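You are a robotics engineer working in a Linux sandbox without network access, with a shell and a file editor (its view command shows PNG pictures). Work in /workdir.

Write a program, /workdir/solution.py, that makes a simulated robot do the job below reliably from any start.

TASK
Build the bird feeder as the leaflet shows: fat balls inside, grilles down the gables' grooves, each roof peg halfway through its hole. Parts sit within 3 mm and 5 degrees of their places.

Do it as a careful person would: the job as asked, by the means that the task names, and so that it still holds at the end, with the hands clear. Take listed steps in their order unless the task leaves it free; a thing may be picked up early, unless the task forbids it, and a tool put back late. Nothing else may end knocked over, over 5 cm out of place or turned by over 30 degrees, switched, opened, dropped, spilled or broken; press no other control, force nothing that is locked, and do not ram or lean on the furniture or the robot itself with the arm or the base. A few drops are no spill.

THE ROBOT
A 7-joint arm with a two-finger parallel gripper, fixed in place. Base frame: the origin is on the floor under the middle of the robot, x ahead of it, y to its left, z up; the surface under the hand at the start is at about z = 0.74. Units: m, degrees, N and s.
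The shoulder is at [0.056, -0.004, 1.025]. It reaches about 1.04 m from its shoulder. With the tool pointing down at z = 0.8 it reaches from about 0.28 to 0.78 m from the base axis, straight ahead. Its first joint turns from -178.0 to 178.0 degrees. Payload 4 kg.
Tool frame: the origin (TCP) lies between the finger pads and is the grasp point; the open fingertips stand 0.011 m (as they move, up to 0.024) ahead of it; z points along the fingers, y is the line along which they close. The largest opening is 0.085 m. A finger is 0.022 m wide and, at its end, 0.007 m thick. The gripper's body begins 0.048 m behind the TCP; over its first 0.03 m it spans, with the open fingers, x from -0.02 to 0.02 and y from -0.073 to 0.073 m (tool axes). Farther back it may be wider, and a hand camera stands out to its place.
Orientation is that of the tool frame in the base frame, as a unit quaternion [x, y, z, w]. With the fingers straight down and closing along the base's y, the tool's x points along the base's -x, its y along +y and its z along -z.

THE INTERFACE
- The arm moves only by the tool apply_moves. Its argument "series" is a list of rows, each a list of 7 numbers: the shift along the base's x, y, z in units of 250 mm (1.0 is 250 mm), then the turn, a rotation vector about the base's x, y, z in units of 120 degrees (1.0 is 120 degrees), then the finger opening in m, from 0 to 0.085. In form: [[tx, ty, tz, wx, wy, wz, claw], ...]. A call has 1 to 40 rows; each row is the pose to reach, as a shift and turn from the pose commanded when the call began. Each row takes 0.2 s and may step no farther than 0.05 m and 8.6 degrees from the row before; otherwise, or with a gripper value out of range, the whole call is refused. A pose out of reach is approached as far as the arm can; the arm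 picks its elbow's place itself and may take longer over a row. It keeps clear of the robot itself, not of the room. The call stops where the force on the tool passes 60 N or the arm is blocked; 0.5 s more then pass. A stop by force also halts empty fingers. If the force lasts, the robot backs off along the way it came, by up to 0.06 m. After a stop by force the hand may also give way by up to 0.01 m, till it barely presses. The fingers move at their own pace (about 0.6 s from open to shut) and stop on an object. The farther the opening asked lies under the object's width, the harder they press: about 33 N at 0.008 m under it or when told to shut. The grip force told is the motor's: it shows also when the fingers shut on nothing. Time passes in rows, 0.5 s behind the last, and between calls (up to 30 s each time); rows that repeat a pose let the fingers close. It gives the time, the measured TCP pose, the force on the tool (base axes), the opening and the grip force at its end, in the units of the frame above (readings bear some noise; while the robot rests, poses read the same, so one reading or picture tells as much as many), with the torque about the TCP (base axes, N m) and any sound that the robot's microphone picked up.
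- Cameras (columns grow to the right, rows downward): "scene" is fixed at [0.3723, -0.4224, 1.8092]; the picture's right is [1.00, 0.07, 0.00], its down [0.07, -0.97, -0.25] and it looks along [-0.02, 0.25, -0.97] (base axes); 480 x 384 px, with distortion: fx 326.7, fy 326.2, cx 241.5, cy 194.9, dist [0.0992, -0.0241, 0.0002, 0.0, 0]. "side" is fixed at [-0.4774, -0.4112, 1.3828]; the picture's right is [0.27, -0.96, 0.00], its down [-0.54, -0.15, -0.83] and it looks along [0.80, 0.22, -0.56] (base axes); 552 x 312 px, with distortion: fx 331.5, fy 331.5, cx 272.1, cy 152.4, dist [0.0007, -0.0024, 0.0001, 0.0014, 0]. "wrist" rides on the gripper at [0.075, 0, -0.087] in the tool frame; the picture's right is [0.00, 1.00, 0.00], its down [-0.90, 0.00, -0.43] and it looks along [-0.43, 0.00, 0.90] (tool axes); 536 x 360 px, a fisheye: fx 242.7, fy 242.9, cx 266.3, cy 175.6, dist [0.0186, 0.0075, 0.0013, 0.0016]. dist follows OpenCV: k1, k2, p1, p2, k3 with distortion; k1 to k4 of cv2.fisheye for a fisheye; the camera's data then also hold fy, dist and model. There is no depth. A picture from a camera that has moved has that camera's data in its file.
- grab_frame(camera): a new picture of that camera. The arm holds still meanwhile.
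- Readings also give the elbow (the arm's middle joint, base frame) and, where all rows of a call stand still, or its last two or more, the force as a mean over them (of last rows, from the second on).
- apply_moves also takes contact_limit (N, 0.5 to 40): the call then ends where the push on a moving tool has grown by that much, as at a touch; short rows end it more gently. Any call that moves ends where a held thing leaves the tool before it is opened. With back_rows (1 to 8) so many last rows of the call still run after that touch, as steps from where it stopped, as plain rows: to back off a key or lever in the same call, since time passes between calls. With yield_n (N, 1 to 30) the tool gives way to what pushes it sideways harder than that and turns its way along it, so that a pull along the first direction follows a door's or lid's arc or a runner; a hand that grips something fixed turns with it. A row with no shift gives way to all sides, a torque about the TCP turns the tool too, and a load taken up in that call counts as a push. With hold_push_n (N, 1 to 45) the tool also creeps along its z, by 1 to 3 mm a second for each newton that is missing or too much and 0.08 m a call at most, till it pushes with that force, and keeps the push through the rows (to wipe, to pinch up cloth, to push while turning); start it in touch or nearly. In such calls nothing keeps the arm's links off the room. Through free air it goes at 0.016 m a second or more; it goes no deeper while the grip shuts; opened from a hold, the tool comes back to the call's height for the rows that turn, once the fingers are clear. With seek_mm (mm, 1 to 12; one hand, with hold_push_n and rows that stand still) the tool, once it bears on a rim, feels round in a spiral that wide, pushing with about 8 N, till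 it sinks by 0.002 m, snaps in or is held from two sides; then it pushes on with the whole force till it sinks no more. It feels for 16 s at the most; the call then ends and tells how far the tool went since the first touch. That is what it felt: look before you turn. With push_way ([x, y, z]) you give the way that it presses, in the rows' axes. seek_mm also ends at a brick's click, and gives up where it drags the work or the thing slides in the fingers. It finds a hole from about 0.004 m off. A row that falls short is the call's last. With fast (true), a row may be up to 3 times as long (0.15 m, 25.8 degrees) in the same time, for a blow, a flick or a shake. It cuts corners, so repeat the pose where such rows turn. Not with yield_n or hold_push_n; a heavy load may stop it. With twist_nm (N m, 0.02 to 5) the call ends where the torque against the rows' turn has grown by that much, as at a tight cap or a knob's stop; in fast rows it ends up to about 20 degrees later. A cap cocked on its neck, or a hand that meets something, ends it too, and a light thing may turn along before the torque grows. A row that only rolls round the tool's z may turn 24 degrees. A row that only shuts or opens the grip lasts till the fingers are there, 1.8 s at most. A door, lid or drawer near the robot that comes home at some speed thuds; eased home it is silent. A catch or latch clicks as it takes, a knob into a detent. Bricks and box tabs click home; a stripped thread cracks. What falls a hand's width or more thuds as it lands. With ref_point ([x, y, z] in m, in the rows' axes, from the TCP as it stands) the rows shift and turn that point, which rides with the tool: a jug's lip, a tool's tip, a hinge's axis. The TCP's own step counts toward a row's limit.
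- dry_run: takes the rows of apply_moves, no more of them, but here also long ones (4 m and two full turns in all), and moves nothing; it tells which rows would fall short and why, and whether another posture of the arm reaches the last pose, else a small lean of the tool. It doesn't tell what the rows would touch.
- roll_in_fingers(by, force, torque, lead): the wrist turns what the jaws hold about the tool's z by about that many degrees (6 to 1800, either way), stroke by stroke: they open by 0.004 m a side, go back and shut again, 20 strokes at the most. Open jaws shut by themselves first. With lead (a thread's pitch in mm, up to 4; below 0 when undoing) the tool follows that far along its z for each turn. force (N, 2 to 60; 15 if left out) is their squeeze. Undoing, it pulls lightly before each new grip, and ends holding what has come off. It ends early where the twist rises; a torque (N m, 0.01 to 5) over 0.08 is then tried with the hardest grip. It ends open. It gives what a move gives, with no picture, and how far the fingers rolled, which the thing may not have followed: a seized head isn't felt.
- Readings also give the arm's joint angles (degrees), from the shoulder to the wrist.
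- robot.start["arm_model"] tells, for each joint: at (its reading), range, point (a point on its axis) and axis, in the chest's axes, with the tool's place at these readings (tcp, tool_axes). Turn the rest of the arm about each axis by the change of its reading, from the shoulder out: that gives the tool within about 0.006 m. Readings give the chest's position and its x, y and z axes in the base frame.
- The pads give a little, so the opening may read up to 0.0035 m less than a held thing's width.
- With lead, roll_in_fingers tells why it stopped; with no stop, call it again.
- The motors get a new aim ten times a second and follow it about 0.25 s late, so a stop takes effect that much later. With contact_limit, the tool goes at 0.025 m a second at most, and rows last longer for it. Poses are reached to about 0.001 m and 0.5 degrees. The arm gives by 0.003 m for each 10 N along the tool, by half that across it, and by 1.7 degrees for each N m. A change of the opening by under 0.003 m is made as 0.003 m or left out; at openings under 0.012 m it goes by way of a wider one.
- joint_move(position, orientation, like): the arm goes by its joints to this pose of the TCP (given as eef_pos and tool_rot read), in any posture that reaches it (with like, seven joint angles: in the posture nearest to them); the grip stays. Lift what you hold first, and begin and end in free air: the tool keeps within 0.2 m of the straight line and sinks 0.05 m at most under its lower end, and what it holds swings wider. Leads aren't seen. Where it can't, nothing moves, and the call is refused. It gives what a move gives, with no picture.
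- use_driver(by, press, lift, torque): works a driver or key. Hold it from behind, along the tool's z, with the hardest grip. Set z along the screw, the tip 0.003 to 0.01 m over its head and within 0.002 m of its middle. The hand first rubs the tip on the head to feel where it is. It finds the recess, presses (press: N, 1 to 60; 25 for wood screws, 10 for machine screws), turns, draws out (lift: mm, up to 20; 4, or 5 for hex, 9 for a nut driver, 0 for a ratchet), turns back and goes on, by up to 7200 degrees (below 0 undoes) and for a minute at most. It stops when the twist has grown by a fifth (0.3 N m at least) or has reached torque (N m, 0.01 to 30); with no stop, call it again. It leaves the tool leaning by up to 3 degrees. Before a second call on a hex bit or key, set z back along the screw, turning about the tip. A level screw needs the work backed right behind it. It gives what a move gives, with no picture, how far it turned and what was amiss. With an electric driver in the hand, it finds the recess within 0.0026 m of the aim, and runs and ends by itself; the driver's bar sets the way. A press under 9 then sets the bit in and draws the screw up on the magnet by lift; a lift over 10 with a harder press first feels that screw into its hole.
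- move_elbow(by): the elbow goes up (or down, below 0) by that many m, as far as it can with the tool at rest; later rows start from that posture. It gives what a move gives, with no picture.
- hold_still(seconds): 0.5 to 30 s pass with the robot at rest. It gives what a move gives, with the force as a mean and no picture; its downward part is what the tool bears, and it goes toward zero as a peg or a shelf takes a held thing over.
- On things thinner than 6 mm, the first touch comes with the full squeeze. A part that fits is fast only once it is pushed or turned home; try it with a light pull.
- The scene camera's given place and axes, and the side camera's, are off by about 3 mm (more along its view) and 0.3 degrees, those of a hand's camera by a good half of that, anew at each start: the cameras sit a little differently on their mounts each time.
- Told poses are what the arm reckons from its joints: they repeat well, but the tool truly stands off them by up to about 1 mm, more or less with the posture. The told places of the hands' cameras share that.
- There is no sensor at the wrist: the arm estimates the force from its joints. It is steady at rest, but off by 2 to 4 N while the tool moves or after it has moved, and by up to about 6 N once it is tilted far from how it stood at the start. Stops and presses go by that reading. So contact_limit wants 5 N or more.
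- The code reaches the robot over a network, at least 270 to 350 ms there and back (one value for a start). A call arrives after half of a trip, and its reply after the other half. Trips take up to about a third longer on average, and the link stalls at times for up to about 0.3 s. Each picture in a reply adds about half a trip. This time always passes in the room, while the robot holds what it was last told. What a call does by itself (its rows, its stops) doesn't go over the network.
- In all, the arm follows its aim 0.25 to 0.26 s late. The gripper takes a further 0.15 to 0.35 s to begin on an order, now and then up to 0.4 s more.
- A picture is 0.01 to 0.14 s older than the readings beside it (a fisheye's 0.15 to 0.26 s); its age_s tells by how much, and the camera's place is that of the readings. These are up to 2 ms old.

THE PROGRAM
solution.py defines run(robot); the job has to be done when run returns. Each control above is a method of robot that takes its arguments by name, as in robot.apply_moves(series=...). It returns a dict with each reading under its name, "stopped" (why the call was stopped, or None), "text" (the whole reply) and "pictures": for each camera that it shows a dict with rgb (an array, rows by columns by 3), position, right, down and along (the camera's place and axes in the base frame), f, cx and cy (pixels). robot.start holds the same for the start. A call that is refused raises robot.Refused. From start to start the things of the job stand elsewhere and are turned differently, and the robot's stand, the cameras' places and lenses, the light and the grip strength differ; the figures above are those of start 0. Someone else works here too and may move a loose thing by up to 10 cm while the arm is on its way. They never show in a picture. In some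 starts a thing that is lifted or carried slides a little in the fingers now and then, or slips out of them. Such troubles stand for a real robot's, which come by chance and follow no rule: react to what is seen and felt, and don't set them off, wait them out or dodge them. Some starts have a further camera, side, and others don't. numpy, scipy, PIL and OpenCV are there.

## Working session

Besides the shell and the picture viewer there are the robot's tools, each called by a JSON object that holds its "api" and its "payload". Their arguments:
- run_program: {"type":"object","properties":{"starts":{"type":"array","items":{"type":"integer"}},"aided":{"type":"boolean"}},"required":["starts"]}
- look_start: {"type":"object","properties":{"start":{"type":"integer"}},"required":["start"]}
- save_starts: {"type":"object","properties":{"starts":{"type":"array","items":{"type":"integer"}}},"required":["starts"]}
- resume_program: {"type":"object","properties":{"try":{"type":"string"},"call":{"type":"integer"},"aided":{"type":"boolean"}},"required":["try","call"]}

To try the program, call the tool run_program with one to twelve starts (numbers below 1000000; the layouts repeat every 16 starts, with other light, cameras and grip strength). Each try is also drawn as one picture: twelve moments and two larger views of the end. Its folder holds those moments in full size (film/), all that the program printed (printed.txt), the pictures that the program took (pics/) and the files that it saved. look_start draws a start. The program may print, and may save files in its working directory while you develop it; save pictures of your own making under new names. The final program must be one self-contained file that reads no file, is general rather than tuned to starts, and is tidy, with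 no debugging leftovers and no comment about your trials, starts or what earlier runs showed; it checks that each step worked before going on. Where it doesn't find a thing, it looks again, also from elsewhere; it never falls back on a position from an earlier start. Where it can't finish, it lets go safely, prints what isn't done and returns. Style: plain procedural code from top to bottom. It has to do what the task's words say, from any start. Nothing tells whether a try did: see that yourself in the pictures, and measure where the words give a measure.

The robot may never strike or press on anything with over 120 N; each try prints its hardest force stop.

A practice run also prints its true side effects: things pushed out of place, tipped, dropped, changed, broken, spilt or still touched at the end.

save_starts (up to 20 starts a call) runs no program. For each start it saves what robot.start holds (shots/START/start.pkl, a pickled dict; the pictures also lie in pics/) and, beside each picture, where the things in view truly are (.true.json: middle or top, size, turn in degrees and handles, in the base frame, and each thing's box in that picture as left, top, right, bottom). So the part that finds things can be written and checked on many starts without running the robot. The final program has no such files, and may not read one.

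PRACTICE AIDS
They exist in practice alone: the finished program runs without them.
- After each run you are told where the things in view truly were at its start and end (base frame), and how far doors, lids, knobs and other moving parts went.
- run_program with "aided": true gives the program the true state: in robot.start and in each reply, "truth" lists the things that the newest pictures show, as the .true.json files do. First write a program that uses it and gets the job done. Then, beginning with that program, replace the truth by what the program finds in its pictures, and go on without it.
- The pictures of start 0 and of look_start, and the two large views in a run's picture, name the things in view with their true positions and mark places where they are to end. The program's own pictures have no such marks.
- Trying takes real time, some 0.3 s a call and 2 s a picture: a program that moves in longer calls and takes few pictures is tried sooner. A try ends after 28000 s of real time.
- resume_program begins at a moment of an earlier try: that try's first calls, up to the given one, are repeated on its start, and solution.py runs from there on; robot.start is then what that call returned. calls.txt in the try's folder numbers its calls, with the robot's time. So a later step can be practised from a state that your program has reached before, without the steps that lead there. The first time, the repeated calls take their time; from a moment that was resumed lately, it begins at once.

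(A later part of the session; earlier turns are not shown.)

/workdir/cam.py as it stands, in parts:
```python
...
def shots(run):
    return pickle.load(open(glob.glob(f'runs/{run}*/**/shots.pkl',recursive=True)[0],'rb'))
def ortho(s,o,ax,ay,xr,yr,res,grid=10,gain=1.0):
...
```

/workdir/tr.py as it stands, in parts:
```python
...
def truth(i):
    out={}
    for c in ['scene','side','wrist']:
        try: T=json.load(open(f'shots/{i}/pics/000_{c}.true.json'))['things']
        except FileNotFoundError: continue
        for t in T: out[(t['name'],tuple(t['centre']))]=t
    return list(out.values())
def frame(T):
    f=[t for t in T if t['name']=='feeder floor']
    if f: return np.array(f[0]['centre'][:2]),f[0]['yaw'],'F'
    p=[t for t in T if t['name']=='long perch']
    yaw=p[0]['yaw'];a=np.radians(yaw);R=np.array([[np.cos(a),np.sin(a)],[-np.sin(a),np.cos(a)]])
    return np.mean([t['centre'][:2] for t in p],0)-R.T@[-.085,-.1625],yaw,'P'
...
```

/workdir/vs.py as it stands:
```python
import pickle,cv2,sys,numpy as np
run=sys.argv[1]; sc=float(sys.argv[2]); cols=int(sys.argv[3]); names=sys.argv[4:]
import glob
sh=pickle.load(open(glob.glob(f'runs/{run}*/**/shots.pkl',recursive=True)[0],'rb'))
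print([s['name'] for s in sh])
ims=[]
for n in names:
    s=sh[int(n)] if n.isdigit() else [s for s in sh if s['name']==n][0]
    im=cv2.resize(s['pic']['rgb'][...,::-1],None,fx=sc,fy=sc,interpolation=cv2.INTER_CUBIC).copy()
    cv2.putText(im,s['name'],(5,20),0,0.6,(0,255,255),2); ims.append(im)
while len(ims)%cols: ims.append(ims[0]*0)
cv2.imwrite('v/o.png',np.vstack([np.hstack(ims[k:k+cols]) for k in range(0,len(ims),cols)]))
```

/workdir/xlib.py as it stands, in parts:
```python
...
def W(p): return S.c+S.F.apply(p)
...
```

View /workdir/v/o.png

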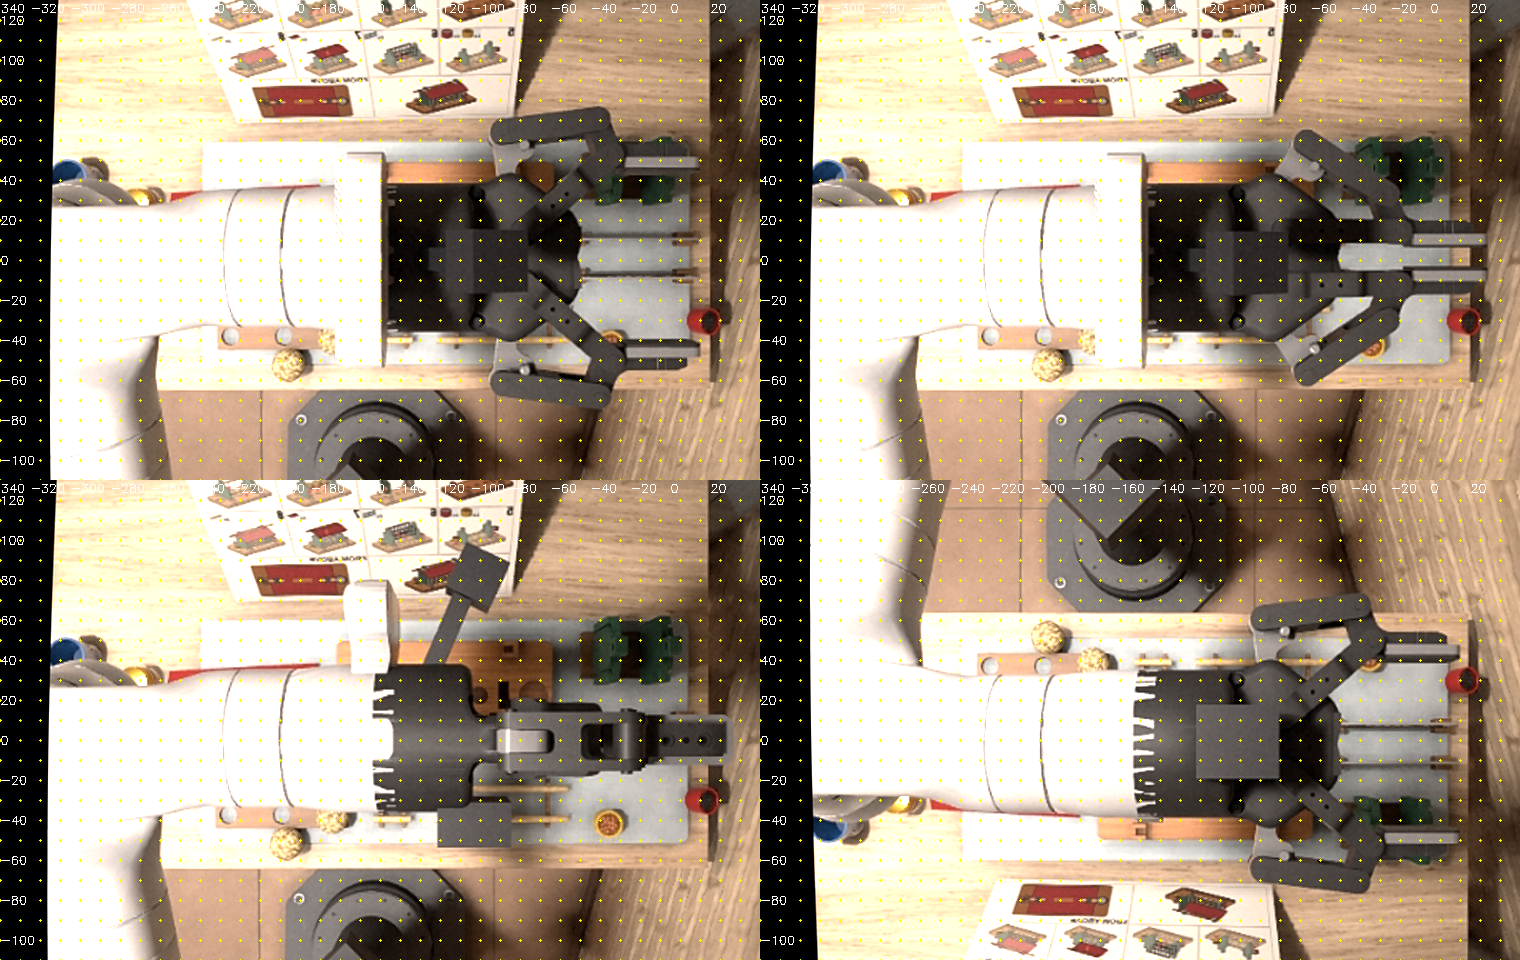

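```bash
cd /workdir; python3 -c "
from cam import *
sh={s['name']:s for s in shots('004')}
out=[ortho(sh[n],[-221,60,0],[0,1,0],[0,0,1],(-60,60),(745,925),0.25,gain=2.5) for n in ('g180b','g180c','g180')]
cv2.imwrite('v/o.png',np.hstack(out))
"; cp v/o.png v/o1.png; python3 vs.py 004 1.4 2 g270a g180 gr180 g180c gr270 k180 >/dev/null
```

```text
(no output)
```

View /workdir/v/o1.png

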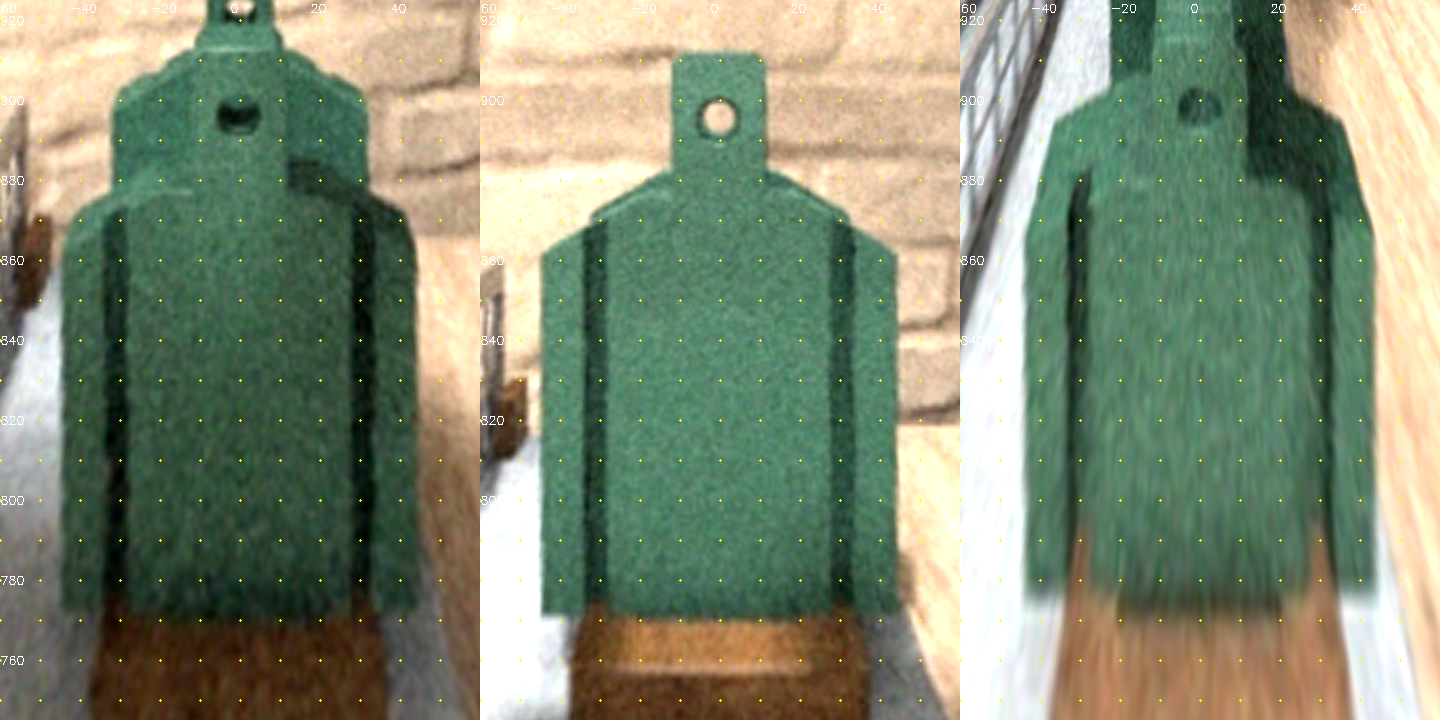

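View /workdir/v/o.png

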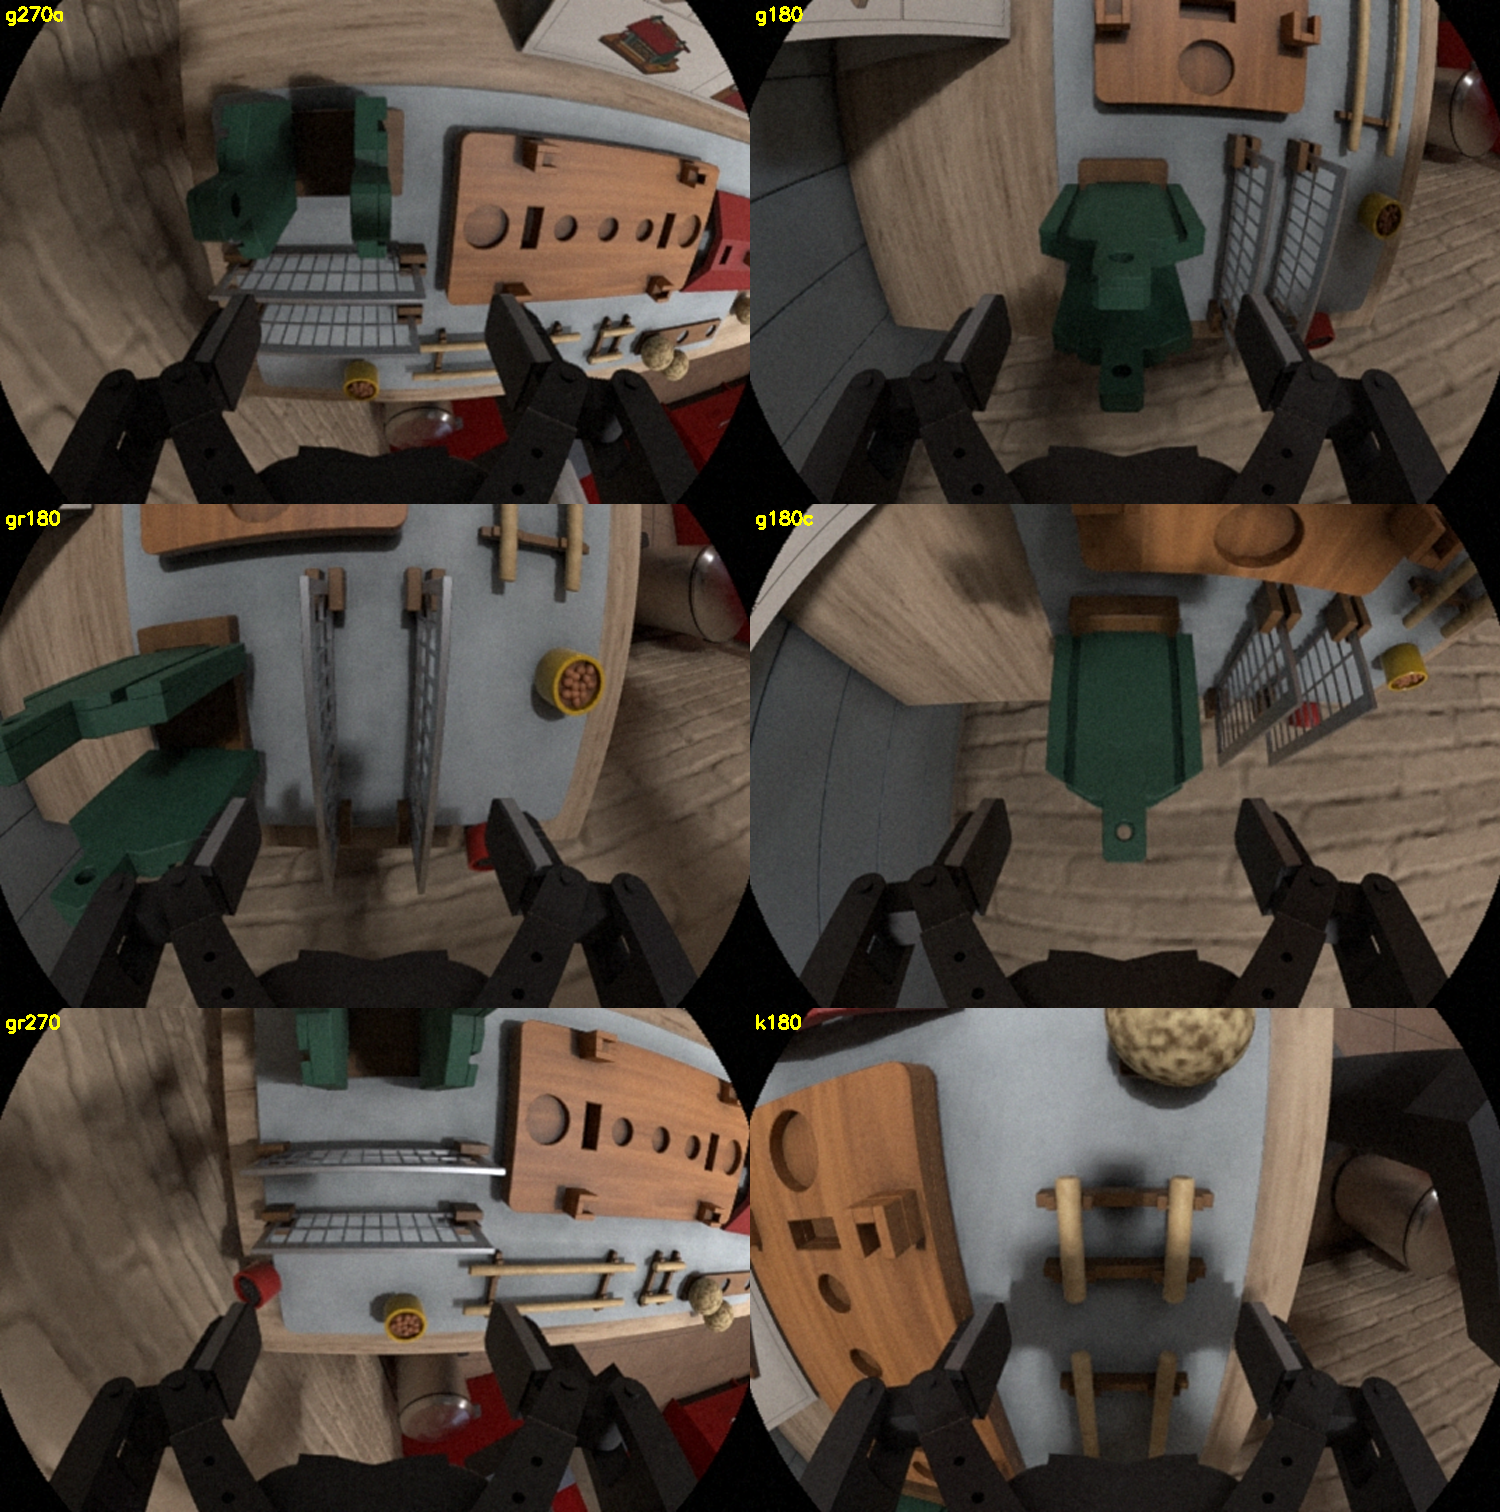

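```bash
cd /workdir; cat > fitdev.py <<'E'
import numpy as np,cv2,pickle,glob
from scipy.spatial.transform import Rotation as Rot
from cam import shots
np.set_printoptions(suppress=True,linewidth=200,precision=3)
def pose(t=(0,0,0),r=(0,0,0)):
    T=np.eye(4);T[:3,:3]=Rot.from_rotvec(r,degrees=True).as_matrix();T[:3,3]=t;return T
inv=np.linalg.inv
def app(T,P): return P@T[:3,:3].T+T[:3,3]
def view(s):
    p=s['pic'];T=np.eye(4)
    T[:3,:3]=Rot.from_matrix(np.c_[p['right'],p['down'],p['along']]).as_matrix();T[:3,3]=p['position']*1000
    L=np.eye(4);L[:3,:3]=s['F'];L[:3,3]=s['c']*1000
    g=cv2.GaussianBlur(p['rgb'].astype(np.float32),(0,0),0.7)
    return dict(T=inv(L)@T,p=p,name=s['name'],g=g,truth=s['truth'],L=L)
def proj(p,C,df=0):
    x,y,z=C[...,0],C[...,1],C[...,2];k=p['dist']
    r=np.hypot(x,y)+1e-12; t=np.arctan2(r,z); t2=t*t
    s=t*(1+t2*(k[0]+t2*(k[1]+t2*(k[2]+t2*k[3]))))/r*(1+df)
    return np.stack([p['f']*x*s+p['cx'],p['fy']*y*s+p['cy']],-1)
def seg(a,b,n):
    a,b=np.array(a,float),np.array(b,float);t=(np.arange(n)+.5)/n*.8+.1
    return np.c_[a+t[:,None]*(b-a),np.tile((b-a)/np.linalg.norm(b-a),(n,1))]
def circ(c,r,n,u=(1,0,0),v=(0,1,0)):
    a=np.arange(n)[:,None]*2*np.pi/n;u=np.array(u);v=np.array(v)
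    return np.c_[np.array(c)+r*(np.cos(a)*u+np.sin(a)*v),-np.sin(a)*u+np.cos(a)*v]
def poly(pts,n,closed=True):
    m=len(pts);return np.vstack([seg(pts[i],pts[(i+1)%m],n) for i in range(m if closed else m-1)])
def rect(x0,x1,y0,y1,z,n): return poly([(x0,y0,z),(x1,y0,z),(x1,y1,z),(x0,y1,z)],n)
def fingers(v):
    m=np.zeros((360,536),np.uint8)
    P=np.array([(150,205),(185,203),(192,250),(170,300),(200,320),(336,320),(366,300),(345,250),(350,203),(385,205),(420,255),(480,265),(536,330),(536,360),(0,360),(0,330),(55,265),(115,255)])
    cv2.fillPoly(m,[P],1)
    yy,xx=np.mgrid[:360,:536];m[np.hypot(xx-266,yy-176)>255]=1;m[:5]=1
    return m
MASK=fingers(None)
def measure(v,uv,n,R,sig):
    s=np.arange(-R-1,R+1.01,.5);t=np.c_[-n[:,1],n[:,0]]
    pr=0
    for k in (-2,-1,0,1,2):
        X=(uv[:,None]+s[None,:,None]*n[:,None]+k*t[:,None]).astype(np.float32)
        pr=pr+cv2.remap(v['g'],X[...,0],X[...,1],cv2.INTER_CUBIC)/5
    d=pr[:,2:]-pr[:,:-2];s=s[1:-1]
    m=np.linalg.norm(d,axis=2)
    pk=(m[:,1:-1]>m[:,:-2])&(m[:,1:-1]>=m[:,2:])
    off=s[1:-1]+.25*(m[:,:-2]-m[:,2:])/np.minimum(m[:,:-2]-2*m[:,1:-1]+m[:,2:],-1e-6)
    st=m[:,1:-1]**2/(m[:,1:-1]**2+6**2)
    w=np.where(pk,st*np.sqrt(m[:,1:-1])*np.exp(-np.clip(off/sig,-9,9)**2/2),0)
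    j=w.argmax(1);i=np.arange(len(j))
    return off[i,j]*pk[i,j],st[i,j]*pk[i,j]*np.exp(-np.clip(off[i,j]/sig,-9,9)**2/4)
def fit(model,x0,sd,views,sched=(5,4,3,2,1.5,1,1,.8,.8),show=None,vis=None):
    # model(x,i)-> (edges in the camera frame (N,6), df)
    x=np.array(x0,float);sd=np.array(sd,float);free=np.nonzero(sd>0)[0]
    for sig in sched:
        A=[];b=[];W=[];dbg=[]
        for i,v in enumerate(views):
            E,df=model(x,i);uv=proj(v['p'],E[:,:3],df);t=proj(v['p'],E[:,:3]+E[:,3:]*.1,df)-uv
            n=np.c_[t[:,1],-t[:,0]]/np.linalg.norm(t,axis=1)[:,None]
            ok=(uv[:,0]>0)&(uv[:,0]<535)&(uv[:,1]>0)&(uv[:,1]<359)
            ok[ok]=MASK[uv[ok,1].astype(int),uv[ok,0].astype(int)]==0
            if vis: ok&=vis(x,i)
            if not ok.any(): dbg.append((uv[ok],uv[ok],uv[ok,0]));continue
            o,w=measure(v,uv[ok],n[ok],np.ceil(2*sig+1),sig)
            J=np.zeros((ok.sum(),len(free)))
            for c,k in enumerate(free):
                y=x.copy();y[k]+=1e-3;E2,d2=model(y,i);J[:,c]=((proj(v['p'],E2[ok,:3],d2)-uv[ok])*n[ok]).sum(1)/1e-3
            A.append(J);b.append(o);W.append(w);dbg.append((uv[ok],uv[ok]+o[:,None]*n[ok],w))
        A=np.vstack(A);b=np.concatenate(b);W=np.concatenate(W)
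        H=(A.T*W)@A+np.diag(1/sd[free]**2)
        x[free]+=np.linalg.solve(H,(A.T*W)@b+(np.array(x0)-x)[free]/sd[free]**2)
    print('rms',np.sqrt((W*b*b).sum()/W.sum()).round(3),'support',W.mean().round(2),len(W))
    if show is not None:
        ims=[]
        for i in show:
            im=cv2.resize(np.clip(views[i]['p']['rgb'][...,::-1]*1.5,0,255).astype(np.uint8),None,fx=2,fy=2,interpolation=cv2.INTER_CUBIC)
            for u,w in zip(dbg[i][0],dbg[i][2]): cv2.circle(im,tuple(np.round((u*2+.5)*8).astype(int)),8,(0,255,255) if w>.3 else (255,0,255),-1,cv2.LINE_AA,3)
            ims.append(im)
        cv2.imwrite('v/o.png',np.vstack([np.hstack(ims[k:k+2]) for k in range(0,len(ims),2)]))
    return x
def tocam(T,E): return np.c_[app(T,E[:,:3]),E[:,3:]@T[:3,:3].T]
def ortho(v,fix,o,ax,ay,xr,yr,res,grid=10,gain=1.0):
    u,w=np.meshgrid(np.arange(xr[0],xr[1],res),np.arange(yr[1],yr[0],-res))
    X=np.array(o)+u[...,None]*np.array(ax)+w[...,None]*np.array(ay)
    uv=proj(v['p'],app(inv(v['T']@fix),X)).astype(np.float32)
    im=np.clip(cv2.remap(v['p']['rgb'],uv[...,0],uv[...,1],cv2.INTER_CUBIC)[...,::-1]*float(gain),0,255).astype(np.uint8).copy()
    for g in range(int(np.ceil(xr[0]/grid))*grid,int(xr[1]),grid):
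        for h in range(int(np.ceil(yr[0]/grid))*grid,int(yr[1]),grid):
            cv2.circle(im,(int(round((g-xr[0])/res)),int(round((yr[1]-h)/res))),1,(0,255,255),-1)
        if g%(2*grid)==0: cv2.putText(im,str(g),(int((g-xr[0])/res)-10,12),0,0.4,(255,255,255),1)
    for h in range(int(np.ceil(yr[0]/grid))*grid,int(yr[1]),grid):
        if h%(2*grid)==0: cv2.putText(im,str(h),(0,int((yr[1]-h)/res)+4),0,0.4,(255,255,255),1)
    return im
E
cat > m1.py <<'E'
from fitdev import *
V=[view(s) for s in shots('004')][1:13]
def floor(d):
    mx,mw,ml,dx,dr,cx,cr,L,Wd=d
    E=[circ((0,0,0),dr,16)]
    for s in (-1,1):
        E+=[rect(s*mx-mw/2,s*mx+mw/2,-ml/2,ml/2,0,6),circ((s*dx,0,0),dr,16),circ((s*cx,0,0),cr,24),seg((s*L,-70,0),(s*L,70,0),14),seg((-75,s*Wd,0),(75,s*Wd,0),14)]
    return np.vstack(E)
def model(x,i):
    return tocam(inv(V[i]['T']@pose(x[6:9],x[9:12]))@pose(x[:3],x[3:6]),floor(x[13:22])),x[12]*.01
x0=[0,0,778,0,0,0]+[0]*6+[0]+[88,17,40,53,12.5,132,20.5,160,80]
for df in (0,1):
  x=fit(model,x0,[3,3,5,.3,.3,1]+[3]*3+[.5]*3+[df]+[2]*9,V,show=[1,5])
  print(x[:6],x[6:12],x[12],x[13:])
# each view alone
for i in range(len(V)):
    m=lambda y,j:(tocam(inv(V[i]['T']@pose(x[6:9],x[9:12]))@pose(y[:3],y[3:6]),floor(x[13:22])),x[12]*.01)
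    print(V[i]['name'],fit(m,x[:6],[3,3,3,0,0,1],[V[i]],sched=(2,1,1,.8))-x[:6])
M=[]
for s in shots('004')[:1]+shots('003')[:1]: pass
E
python3 m1.py
```

```text
rms 0.359 support 0.86 2026
[ -0.459  -0.234 777.446   0.06   -0.046   0.126] [ 0.289  1.246 -0.313  0.1    0.031 -0.009] 0.0 [ 87.822  16.95   41.031  51.858  13.03  131.59   20.855 159.662  79.788]
rms 0.359 support 0.86 2025
[ -0.46   -0.235 777.382   0.064  -0.047   0.126] [ 0.291  1.228 -0.341  0.101  0.03  -0.009] 0.03437146189780535 [ 87.821  16.951  41.036  51.855  13.031 131.593  20.856 159.667  79.792]
rms 0.247 support 0.86 200
f270 [0.01  0.047 0.095 0.    0.    0.028]
rms 0.279 support 0.88 190
f270_-0.09 [-0.081  0.27   0.154  0.     0.    -0.046]
rms 0.365 support 0.86 189
f270_0.09 [ 0.422  0.048 -0.047  0.     0.     0.117]
rms 0.283 support 0.89 177
f180 [ 0.133  0.147  0.162  0.     0.    -0.084]
rms 0.326 support 0.87 99
f180_-0.09 [ 0.071 -0.296  0.28   0.     0.    -0.194]
rms 0.348 support 0.88 158
f180_0.09 [-0.073 -0.1   -0.169  0.     0.    -0.031]
rms 0.266 support 0.86 200
f270 [ 0.088  0.154  0.065  0.     0.    -0.001]
rms 0.273 support 0.9 189
f270_-0.09 [-0.133 -0.261 -0.135  0.     0.    -0.03 ]
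rms 0.331 support 0.85 189
f270_0.09 [-0.382 -0.189 -0.009  0.     0.     0.114]
rms 0.328 support 0.88 177
f360 [ 0.126 -0.139  0.035  0.     0.    -0.121]
rms 0.291 support 0.9 158
f360_-0.09 [ 0.079 -0.031  0.308  0.     0.    -0.018]
rms 0.334 support 0.88 98
f360_0.09 [-0.107  0.273 -0.134  0.     0.    -0.108]
```

View /workdir/v/o.png

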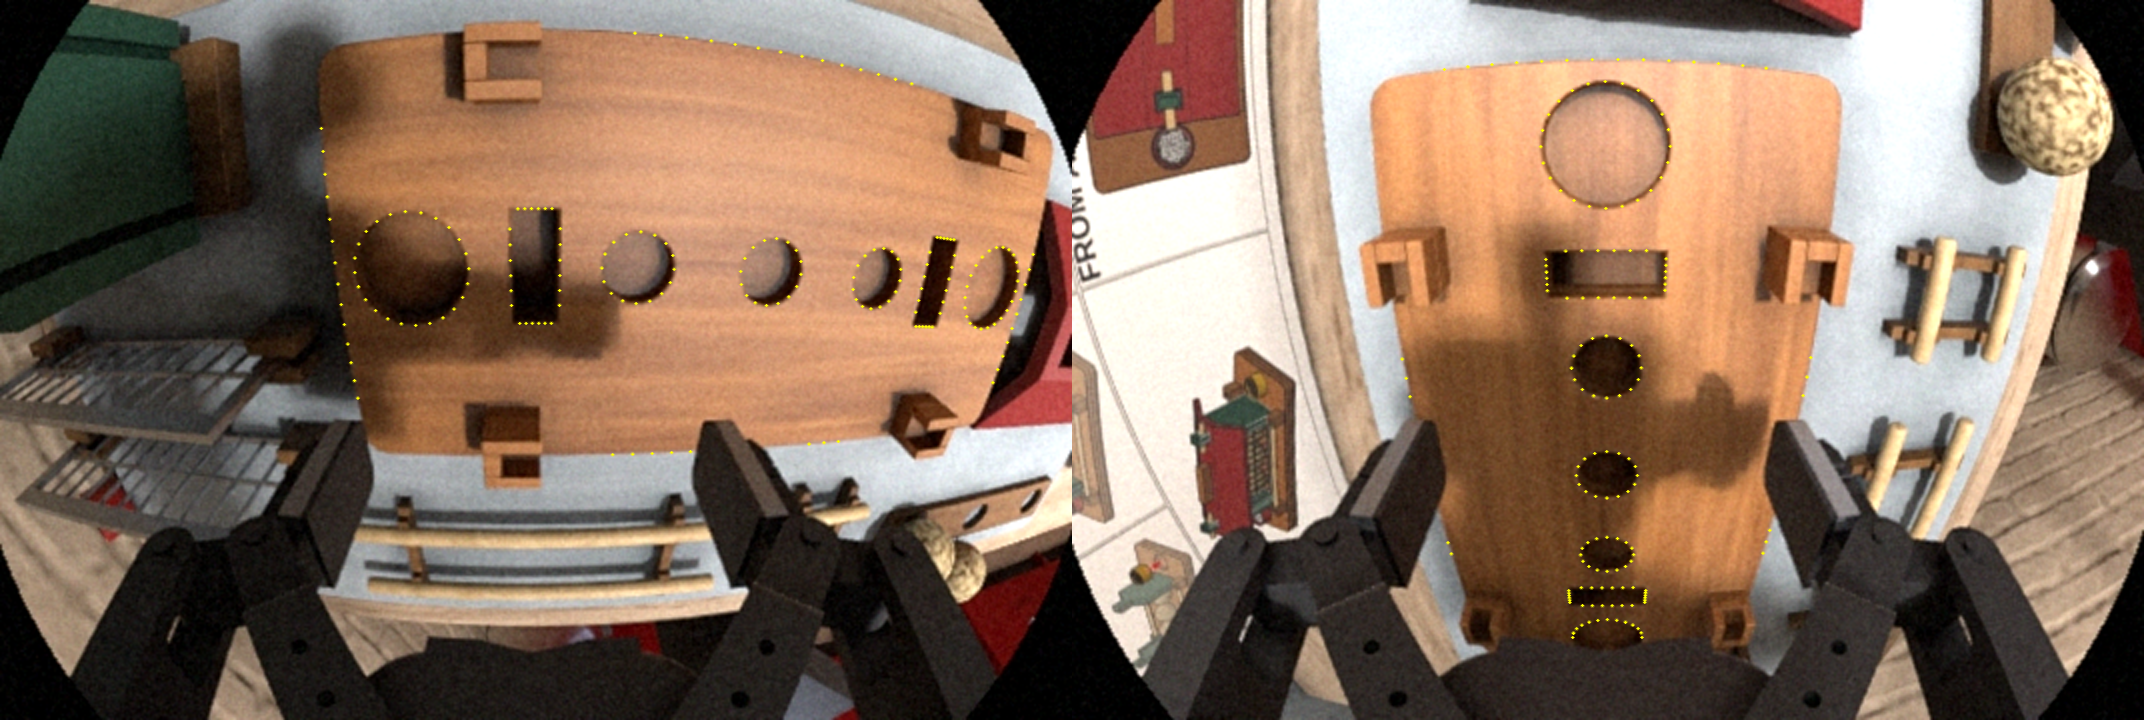

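```bash
cd /workdir; cat > m2.py <<'E'
from fitdev import *
V={s['name']:view(s) for s in shots('004')}
fix=pose([0.29,1.246,-0.313],[.1,.03,-.01])
X,Y,Z=np.eye(3)
a=[ortho(V['f270_-0.09'],fix,[-.46,-.43,801],X,Y,(-120,-70),(40,90),.125,5,1.6),
ortho(V['f180_0.09'],fix,[-.46,0,801],X,Y,(70,120),(40,90),.125,5,1.6),
ortho(V['k180'],fix,[110,0,0],Y,Z,(-95,-45),(760,810),.125,5,2.2),
ortho(V['k180'],fix,[0,0,767],X,Y,(40,140),(-210,-110),.25,10,2)]
T=[t for t in V['r270']['truth'] if 'roof' in t['name'] and 'red' in t['name']][0];print(T)
c=app(inv(V['r270']['L']),np.array(T['centre'])*1000);an=np.radians(T['yaw']+135);u=np.array([np.cos(an),np.sin(an),0]);w=np.cross(Z,u);print(c,an)
b=[ortho(V['r270'],fix,[c[0],c[1],z],u,w,(-120,120),(-80,80),.3,10,1.8) for z in (790,808)]
d=[ortho(V['g270a'],fix,[-274,-33,0],X,Z,(-100,100),(745,845),.25,10,2),ortho(V['r360'],fix,c*[1,1,0]+u*112,w,Z,(-100,100),(735,835),.25,10,2)]
cv2.imwrite('v/o.png',np.vstack([np.hstack(a),np.hstack(b),np.hstack(d)]))
E
python3 m2.py
```

```text
{'name': 'red feeder roof', 'centre': [0.306, -0.48, 0.78], 'size': [0.224, 0.144, 0.056], 'yaw': 42.0, 'tilt': 0, 'foot_top_z': [0.752, 0.808]}
[298.399 -29.698 780.   ] 3.0892327760299634
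```

View /workdir/v/o.png

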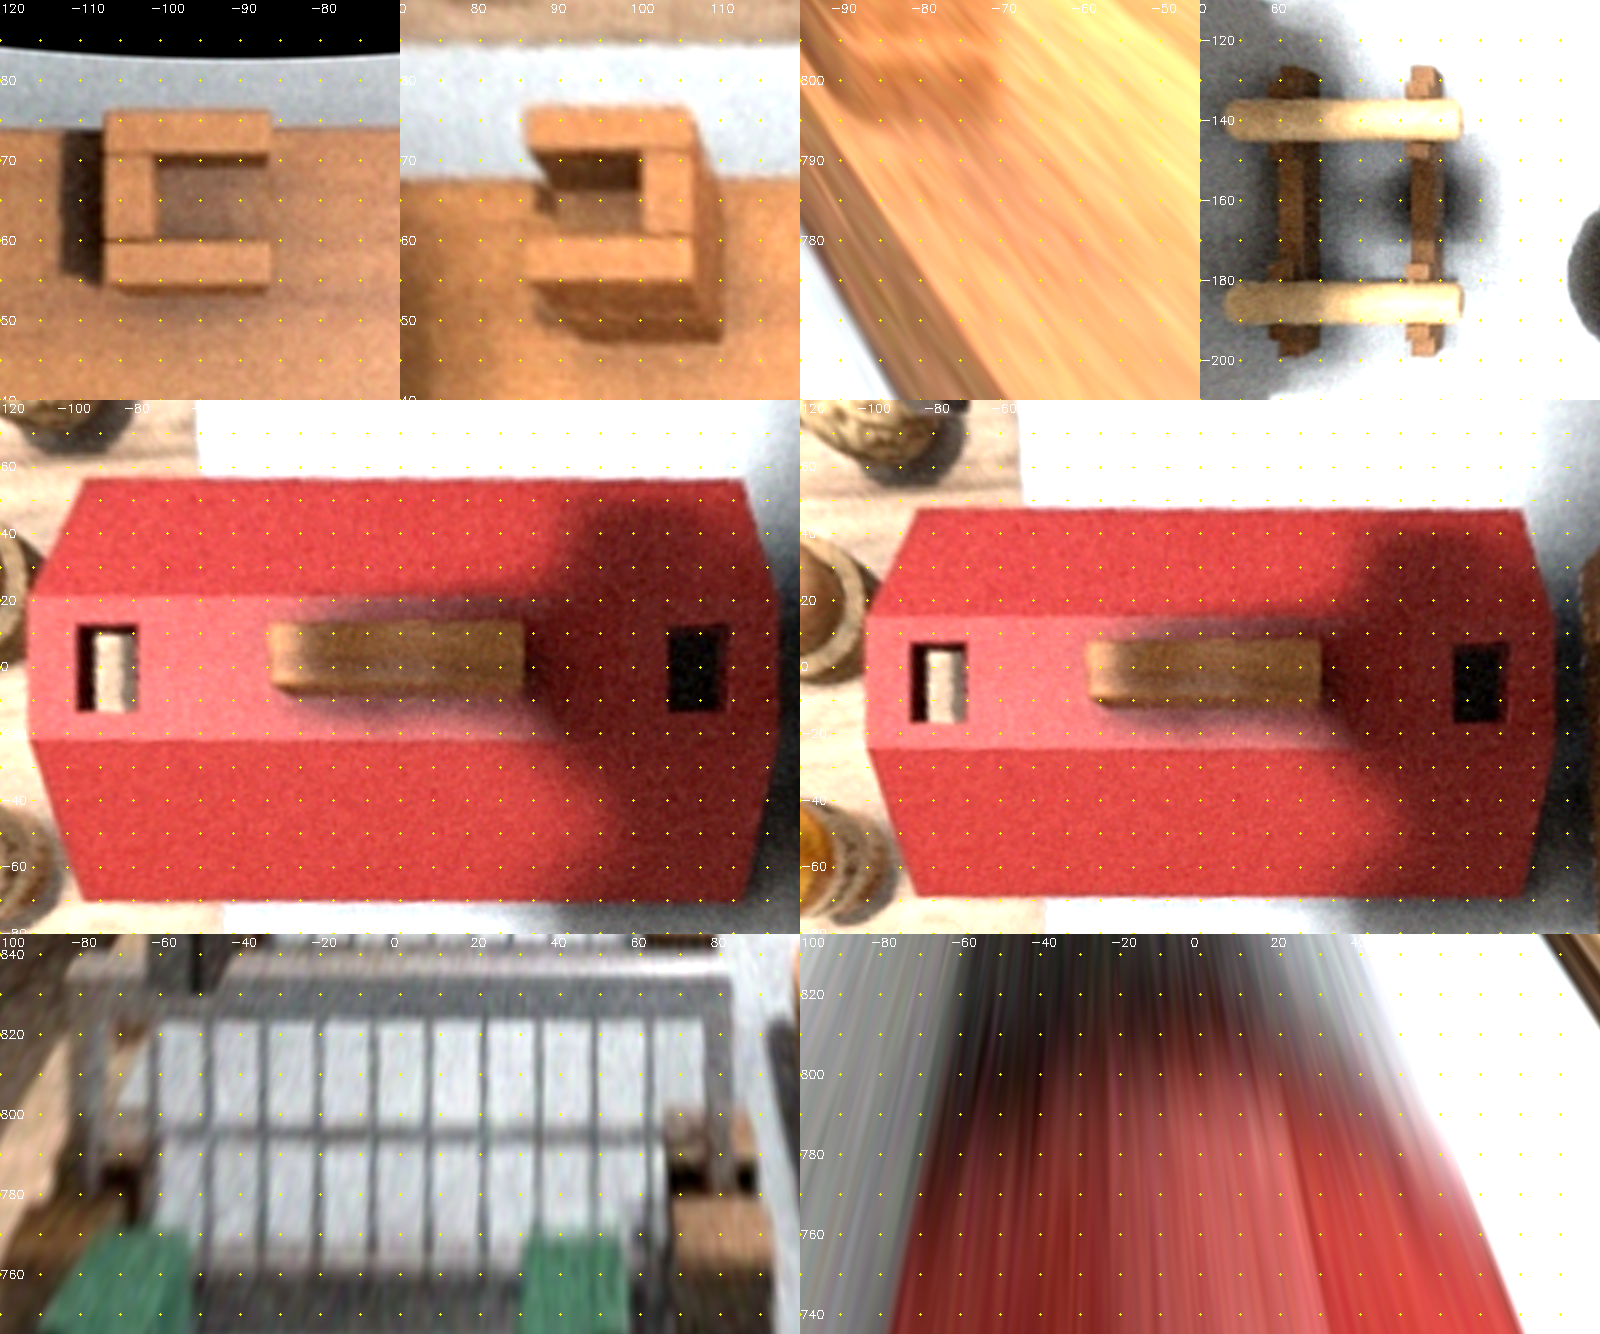

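```bash
cd /workdir; cat > m3.py <<'E'
from fitdev import *
VV={s['name']:view(s) for s in shots('004')}
fix=pose([0.29,1.246,-0.313],[.1,.03,-.01])
V=[VV[n] for n in ('r270','r360','f180_0.09','over')]
def roof(d):
    L,rw,wx,ww,wl,hl,hw,hz,ey,ez=d
    E=[rect(-L,L,-rw,rw,0,8),rect(-hl,hl,-hw,hw,hz,6)]
    for s in (-1,1):
        E+=[rect(s*wx-ww/2,s*wx+ww/2,-wl/2,wl/2,0,6),poly([(-L,s*rw,0),(-L,s*ey,ez),(L,s*ey,ez),(L,s*rw,0)],10,False)]
    return np.vstack(E)
x=fit(lambda x,i:(tocam(inv(V[i]['T']@fix)@pose(x[:3],x[3:6]),roof(x[6:])),0),[298.4,-29.7,790,0,0,177,112,22,88,18,26,35,9,18,72,-30],[2,2,3,0,0,1]+[2]*10,V)
print('roof',x)
V=[VV[n] for n in ('f270_-0.09','f270_0.09','f180_0.09','f360_-0.09','f270','f180','f360')]
def hold(d):
    a,b,c,y,w,W,z=d
    return np.vstack([poly([(s*a,t*y-W,z),(s*c,t*y-W,z),(s*c,t*y+W,z),(s*a,t*y+W,z),(s*a,t*y+w,z),(s*b,t*y+w,z),(s*b,t*y-w,z),(s*a,t*y-w,z)],4) for s in (-1,1) for t in (-1,1)])
x=fit(lambda x,i:(tocam(inv(V[i]['T']@fix)@pose([-.46,-.23,0],[0,0,.126]),hold(x)),0),[86,101,107,66,5.5,11,800.5],[2]*7,V,sched=(1.5,1,1,.8,.8,.8))
print('holder',x)
V=[VV[n] for n in ('g180b','g180c','g180')]
def gab(d):
    w,z0,z1,z2,tw,z3,hz,hr,g,gw=d
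    E=[poly([(8,-w,z0),(8,-w,z1),(8,-tw,z2),(8,-tw,z3),(8,tw,z3),(8,tw,z2),(8,w,z1),(8,w,z0)],10,False),circ((8,0,hz),hr,16,(0,1,0),(0,0,1))]
    E+=[seg((8,s*g+t*gw,z0),(8,s*g+t*gw,z1),12) for s in (-1,1) for t in (-1,1)]+[seg((8,s*36,z0),(8,s*45,z0),4) for s in (-1,1)]
    return np.vstack(E)
x=fit(lambda x,i:(tocam(inv(V[i]['T']@fix)@pose(x[:3],x[3:6]),gab(x[6:])),0),[-230,59.7,0,0,0,0,45,772,861,878,12,912,896,6,31,3],[1,2,0,0,0,0]+[2]*10,V,sched=(2,1.5,1,1,.8,.8,.8))
print('gable',x)
X,Y,Z=np.eye(3)
a=[ortho(VV['g270a'],fix,[0,0,868],X,Y,(-330,-200),(10,110),.25,5,2.5),ortho(VV['g270b'],fix,[0,0,868],X,Y,(-330,-200),(10,110),.25,5,2.5)]
b=[ortho(VV[n],fix,[0,0,740],X,Y,(-520,-260),(-120,80),.5,10,2) for n in ('g270b','gr270')]
cv2.imwrite('v/o.png',np.vstack([np.hstack(a),np.hstack(b)]))
# wall: photo-consistency
best=[]
for xw in range(-480,-395,5):
    I=[ortho(VV[n],fix,[xw,0,0],Y,Z,(-100,100),(780,900),1,1000,1).astype(float).mean(2) for n in ('g270b','gr270','g270')]
    I=[cv2.GaussianBlur(i,(0,0),1.5)-cv2.GaussianBlur(i,(0,0),8) for i in I]
    print(xw,np.corrcoef([i.ravel() for i in I])[0,1:],end='; ')
E
python3 m3.py
```

```text
rms 0.274 support 0.89 493
roof [297.418 -28.764 791.699   0.      0.    176.86  111.628  21.355  87.803  17.923  25.983  34.473   8.27   17.662  71.851 -30.34 ]
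rms 0.369 support 0.83 800
holder [ 85.972 100.536 106.572  65.824   5.462  10.839 801.811]
rms 0.404 support 0.7 426
gable [-231.264   59.325    0.       0.       0.       0.      45.11   770.526  862.762  879.97    12.129  912.656  895.638    5.243   31.234    2.938]
-480 [0.145 0.57 ]; -475 [0.116 0.55 ]; -470 [0.108 0.541]; -465 [0.094 0.533]; -460 [0.076 0.512]; -455 [0.072 0.476]; -450 [0.062 0.416]; -445 [0.056 0.358]; -440 [0.048 0.282]; -435 [0.042 0.189]; -430 [0.065 0.176]; -425 [0.074 0.167]; -420 [0.06  0.141]; -415 [0.068 0.159]; -410 [0.076 0.177]; -405 [0.09  0.211]; -400 [0.094 0.151]; 
```

View /workdir/v/o.png

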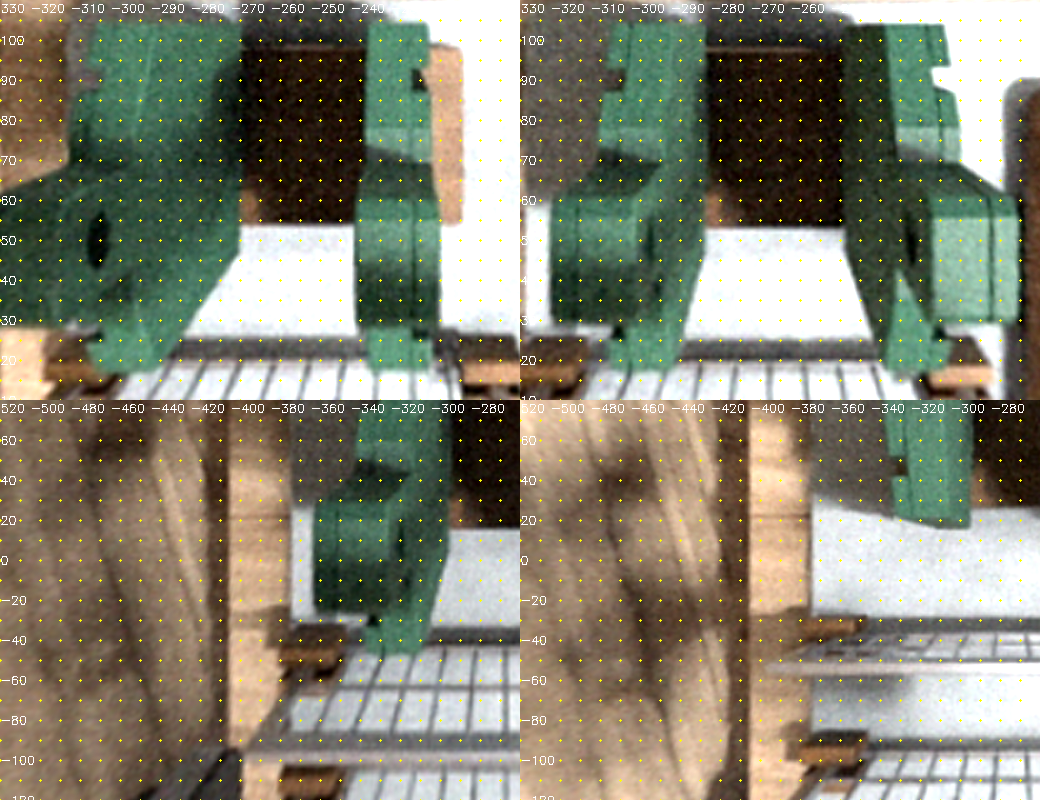

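```bash
cd /workdir; cat > m4.py <<'E'
from fitdev import *
fix=np.eye(4)
X,Y,Z=np.eye(3)
for run,ns in (('003',('gable4','grille','grille2')),('004',('g270b','gr270','gr180'))):
  VV={s['name']:view(s) for s in shots(run)}
  for xw in range(-600,-395,10):
    I=[ortho(VV[n],fix,[xw,0,0],Y,Z,(-100,20),(700,800),1,1000,1).astype(float).mean(2) for n in ns]
    I=[cv2.GaussianBlur(i,(0,0),1.5)-cv2.GaussianBlur(i,(0,0),6) for i in I]
    C=np.corrcoef([i.ravel() for i in I]);print(xw,C[[0,0,1],[1,2,2]].round(2),end='; ')
  print()
E
python3 m4.py; python3 -c "
import pickle,cv2,numpy as np
from cam import *
import tr
out=[];res=[]
for i in range(16):
    s=pickle.load(open(f'shots/{i}/start.pkl','rb'));c,yaw,_=tr.frame(tr.truth(i));a=np.radians(yaw)
    F=np.array([[np.cos(a),-np.sin(a),0],[np.sin(a),np.cos(a),0],[0,0,1]])
    t=dict(pic=s['pictures']['scene'],F=F,c=np.r_[c,0])
    out.append(ortho(t,[0,0,765],[1,0,0],[0,1,0],(-480,600),(-320,400),2.2,0,1.2))
cv2.imwrite('v/o.png',np.vstack([np.hstack(out[k:k+4]) for k in range(0,16,4)]))
"
```

```text
-600 [0.5  0.42 0.31]; -590 [0.43 0.45 0.3 ]; -580 [0.32 0.4  0.24]; -570 [0.28 0.39 0.19]; -560 [0.22 0.37 0.04]; -550 [0.2  0.28 0.07]; -540 [0.31 0.12 0.28]; -530 [0.5  0.14 0.45]; -520 [0.69 0.41 0.68]; -510 [0.84 0.67 0.82]; -500 [0.89 0.7  0.87]; -490 [0.89 0.68 0.87]; -480 [0.83 0.59 0.79]; -470 [0.68 0.33 0.64]; -460 [0.46 0.14 0.53]; -450 [0.19 0.15 0.34]; -440 [0.1  0.3  0.23]; -430 [0.13 0.34 0.19]; -420 [0.39 0.32 0.36]; -410 [0.54 0.49 0.56]; -400 [0.6  0.44 0.54]; 
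-600 [0.64 0.62 0.64]; -590 [0.6  0.64 0.59]; -580 [0.61 0.66 0.55]; -570 [0.63 0.65 0.57]; -560 [0.64 0.65 0.61]; -550 [0.64 0.62 0.61]; -540 [0.62 0.63 0.59]; -530 [0.66 0.58 0.56]; -520 [0.65 0.49 0.48]; -510 [0.77 0.54 0.48]; -500 [0.78 0.56 0.51]; -490 [0.8  0.62 0.58]; -480 [0.74 0.52 0.54]; -470 [0.61 0.41 0.38]; -460 [0.49 0.43 0.34]; -450 [0.39 0.37 0.3 ]; -440 [0.35 0.38 0.33]; -430 [0.41 0.39 0.41]; -420 [0.63 0.2  0.14]; -410 [0.56 0.23 0.15]; -400 [0.43 0.13 0.3 ]; 
```

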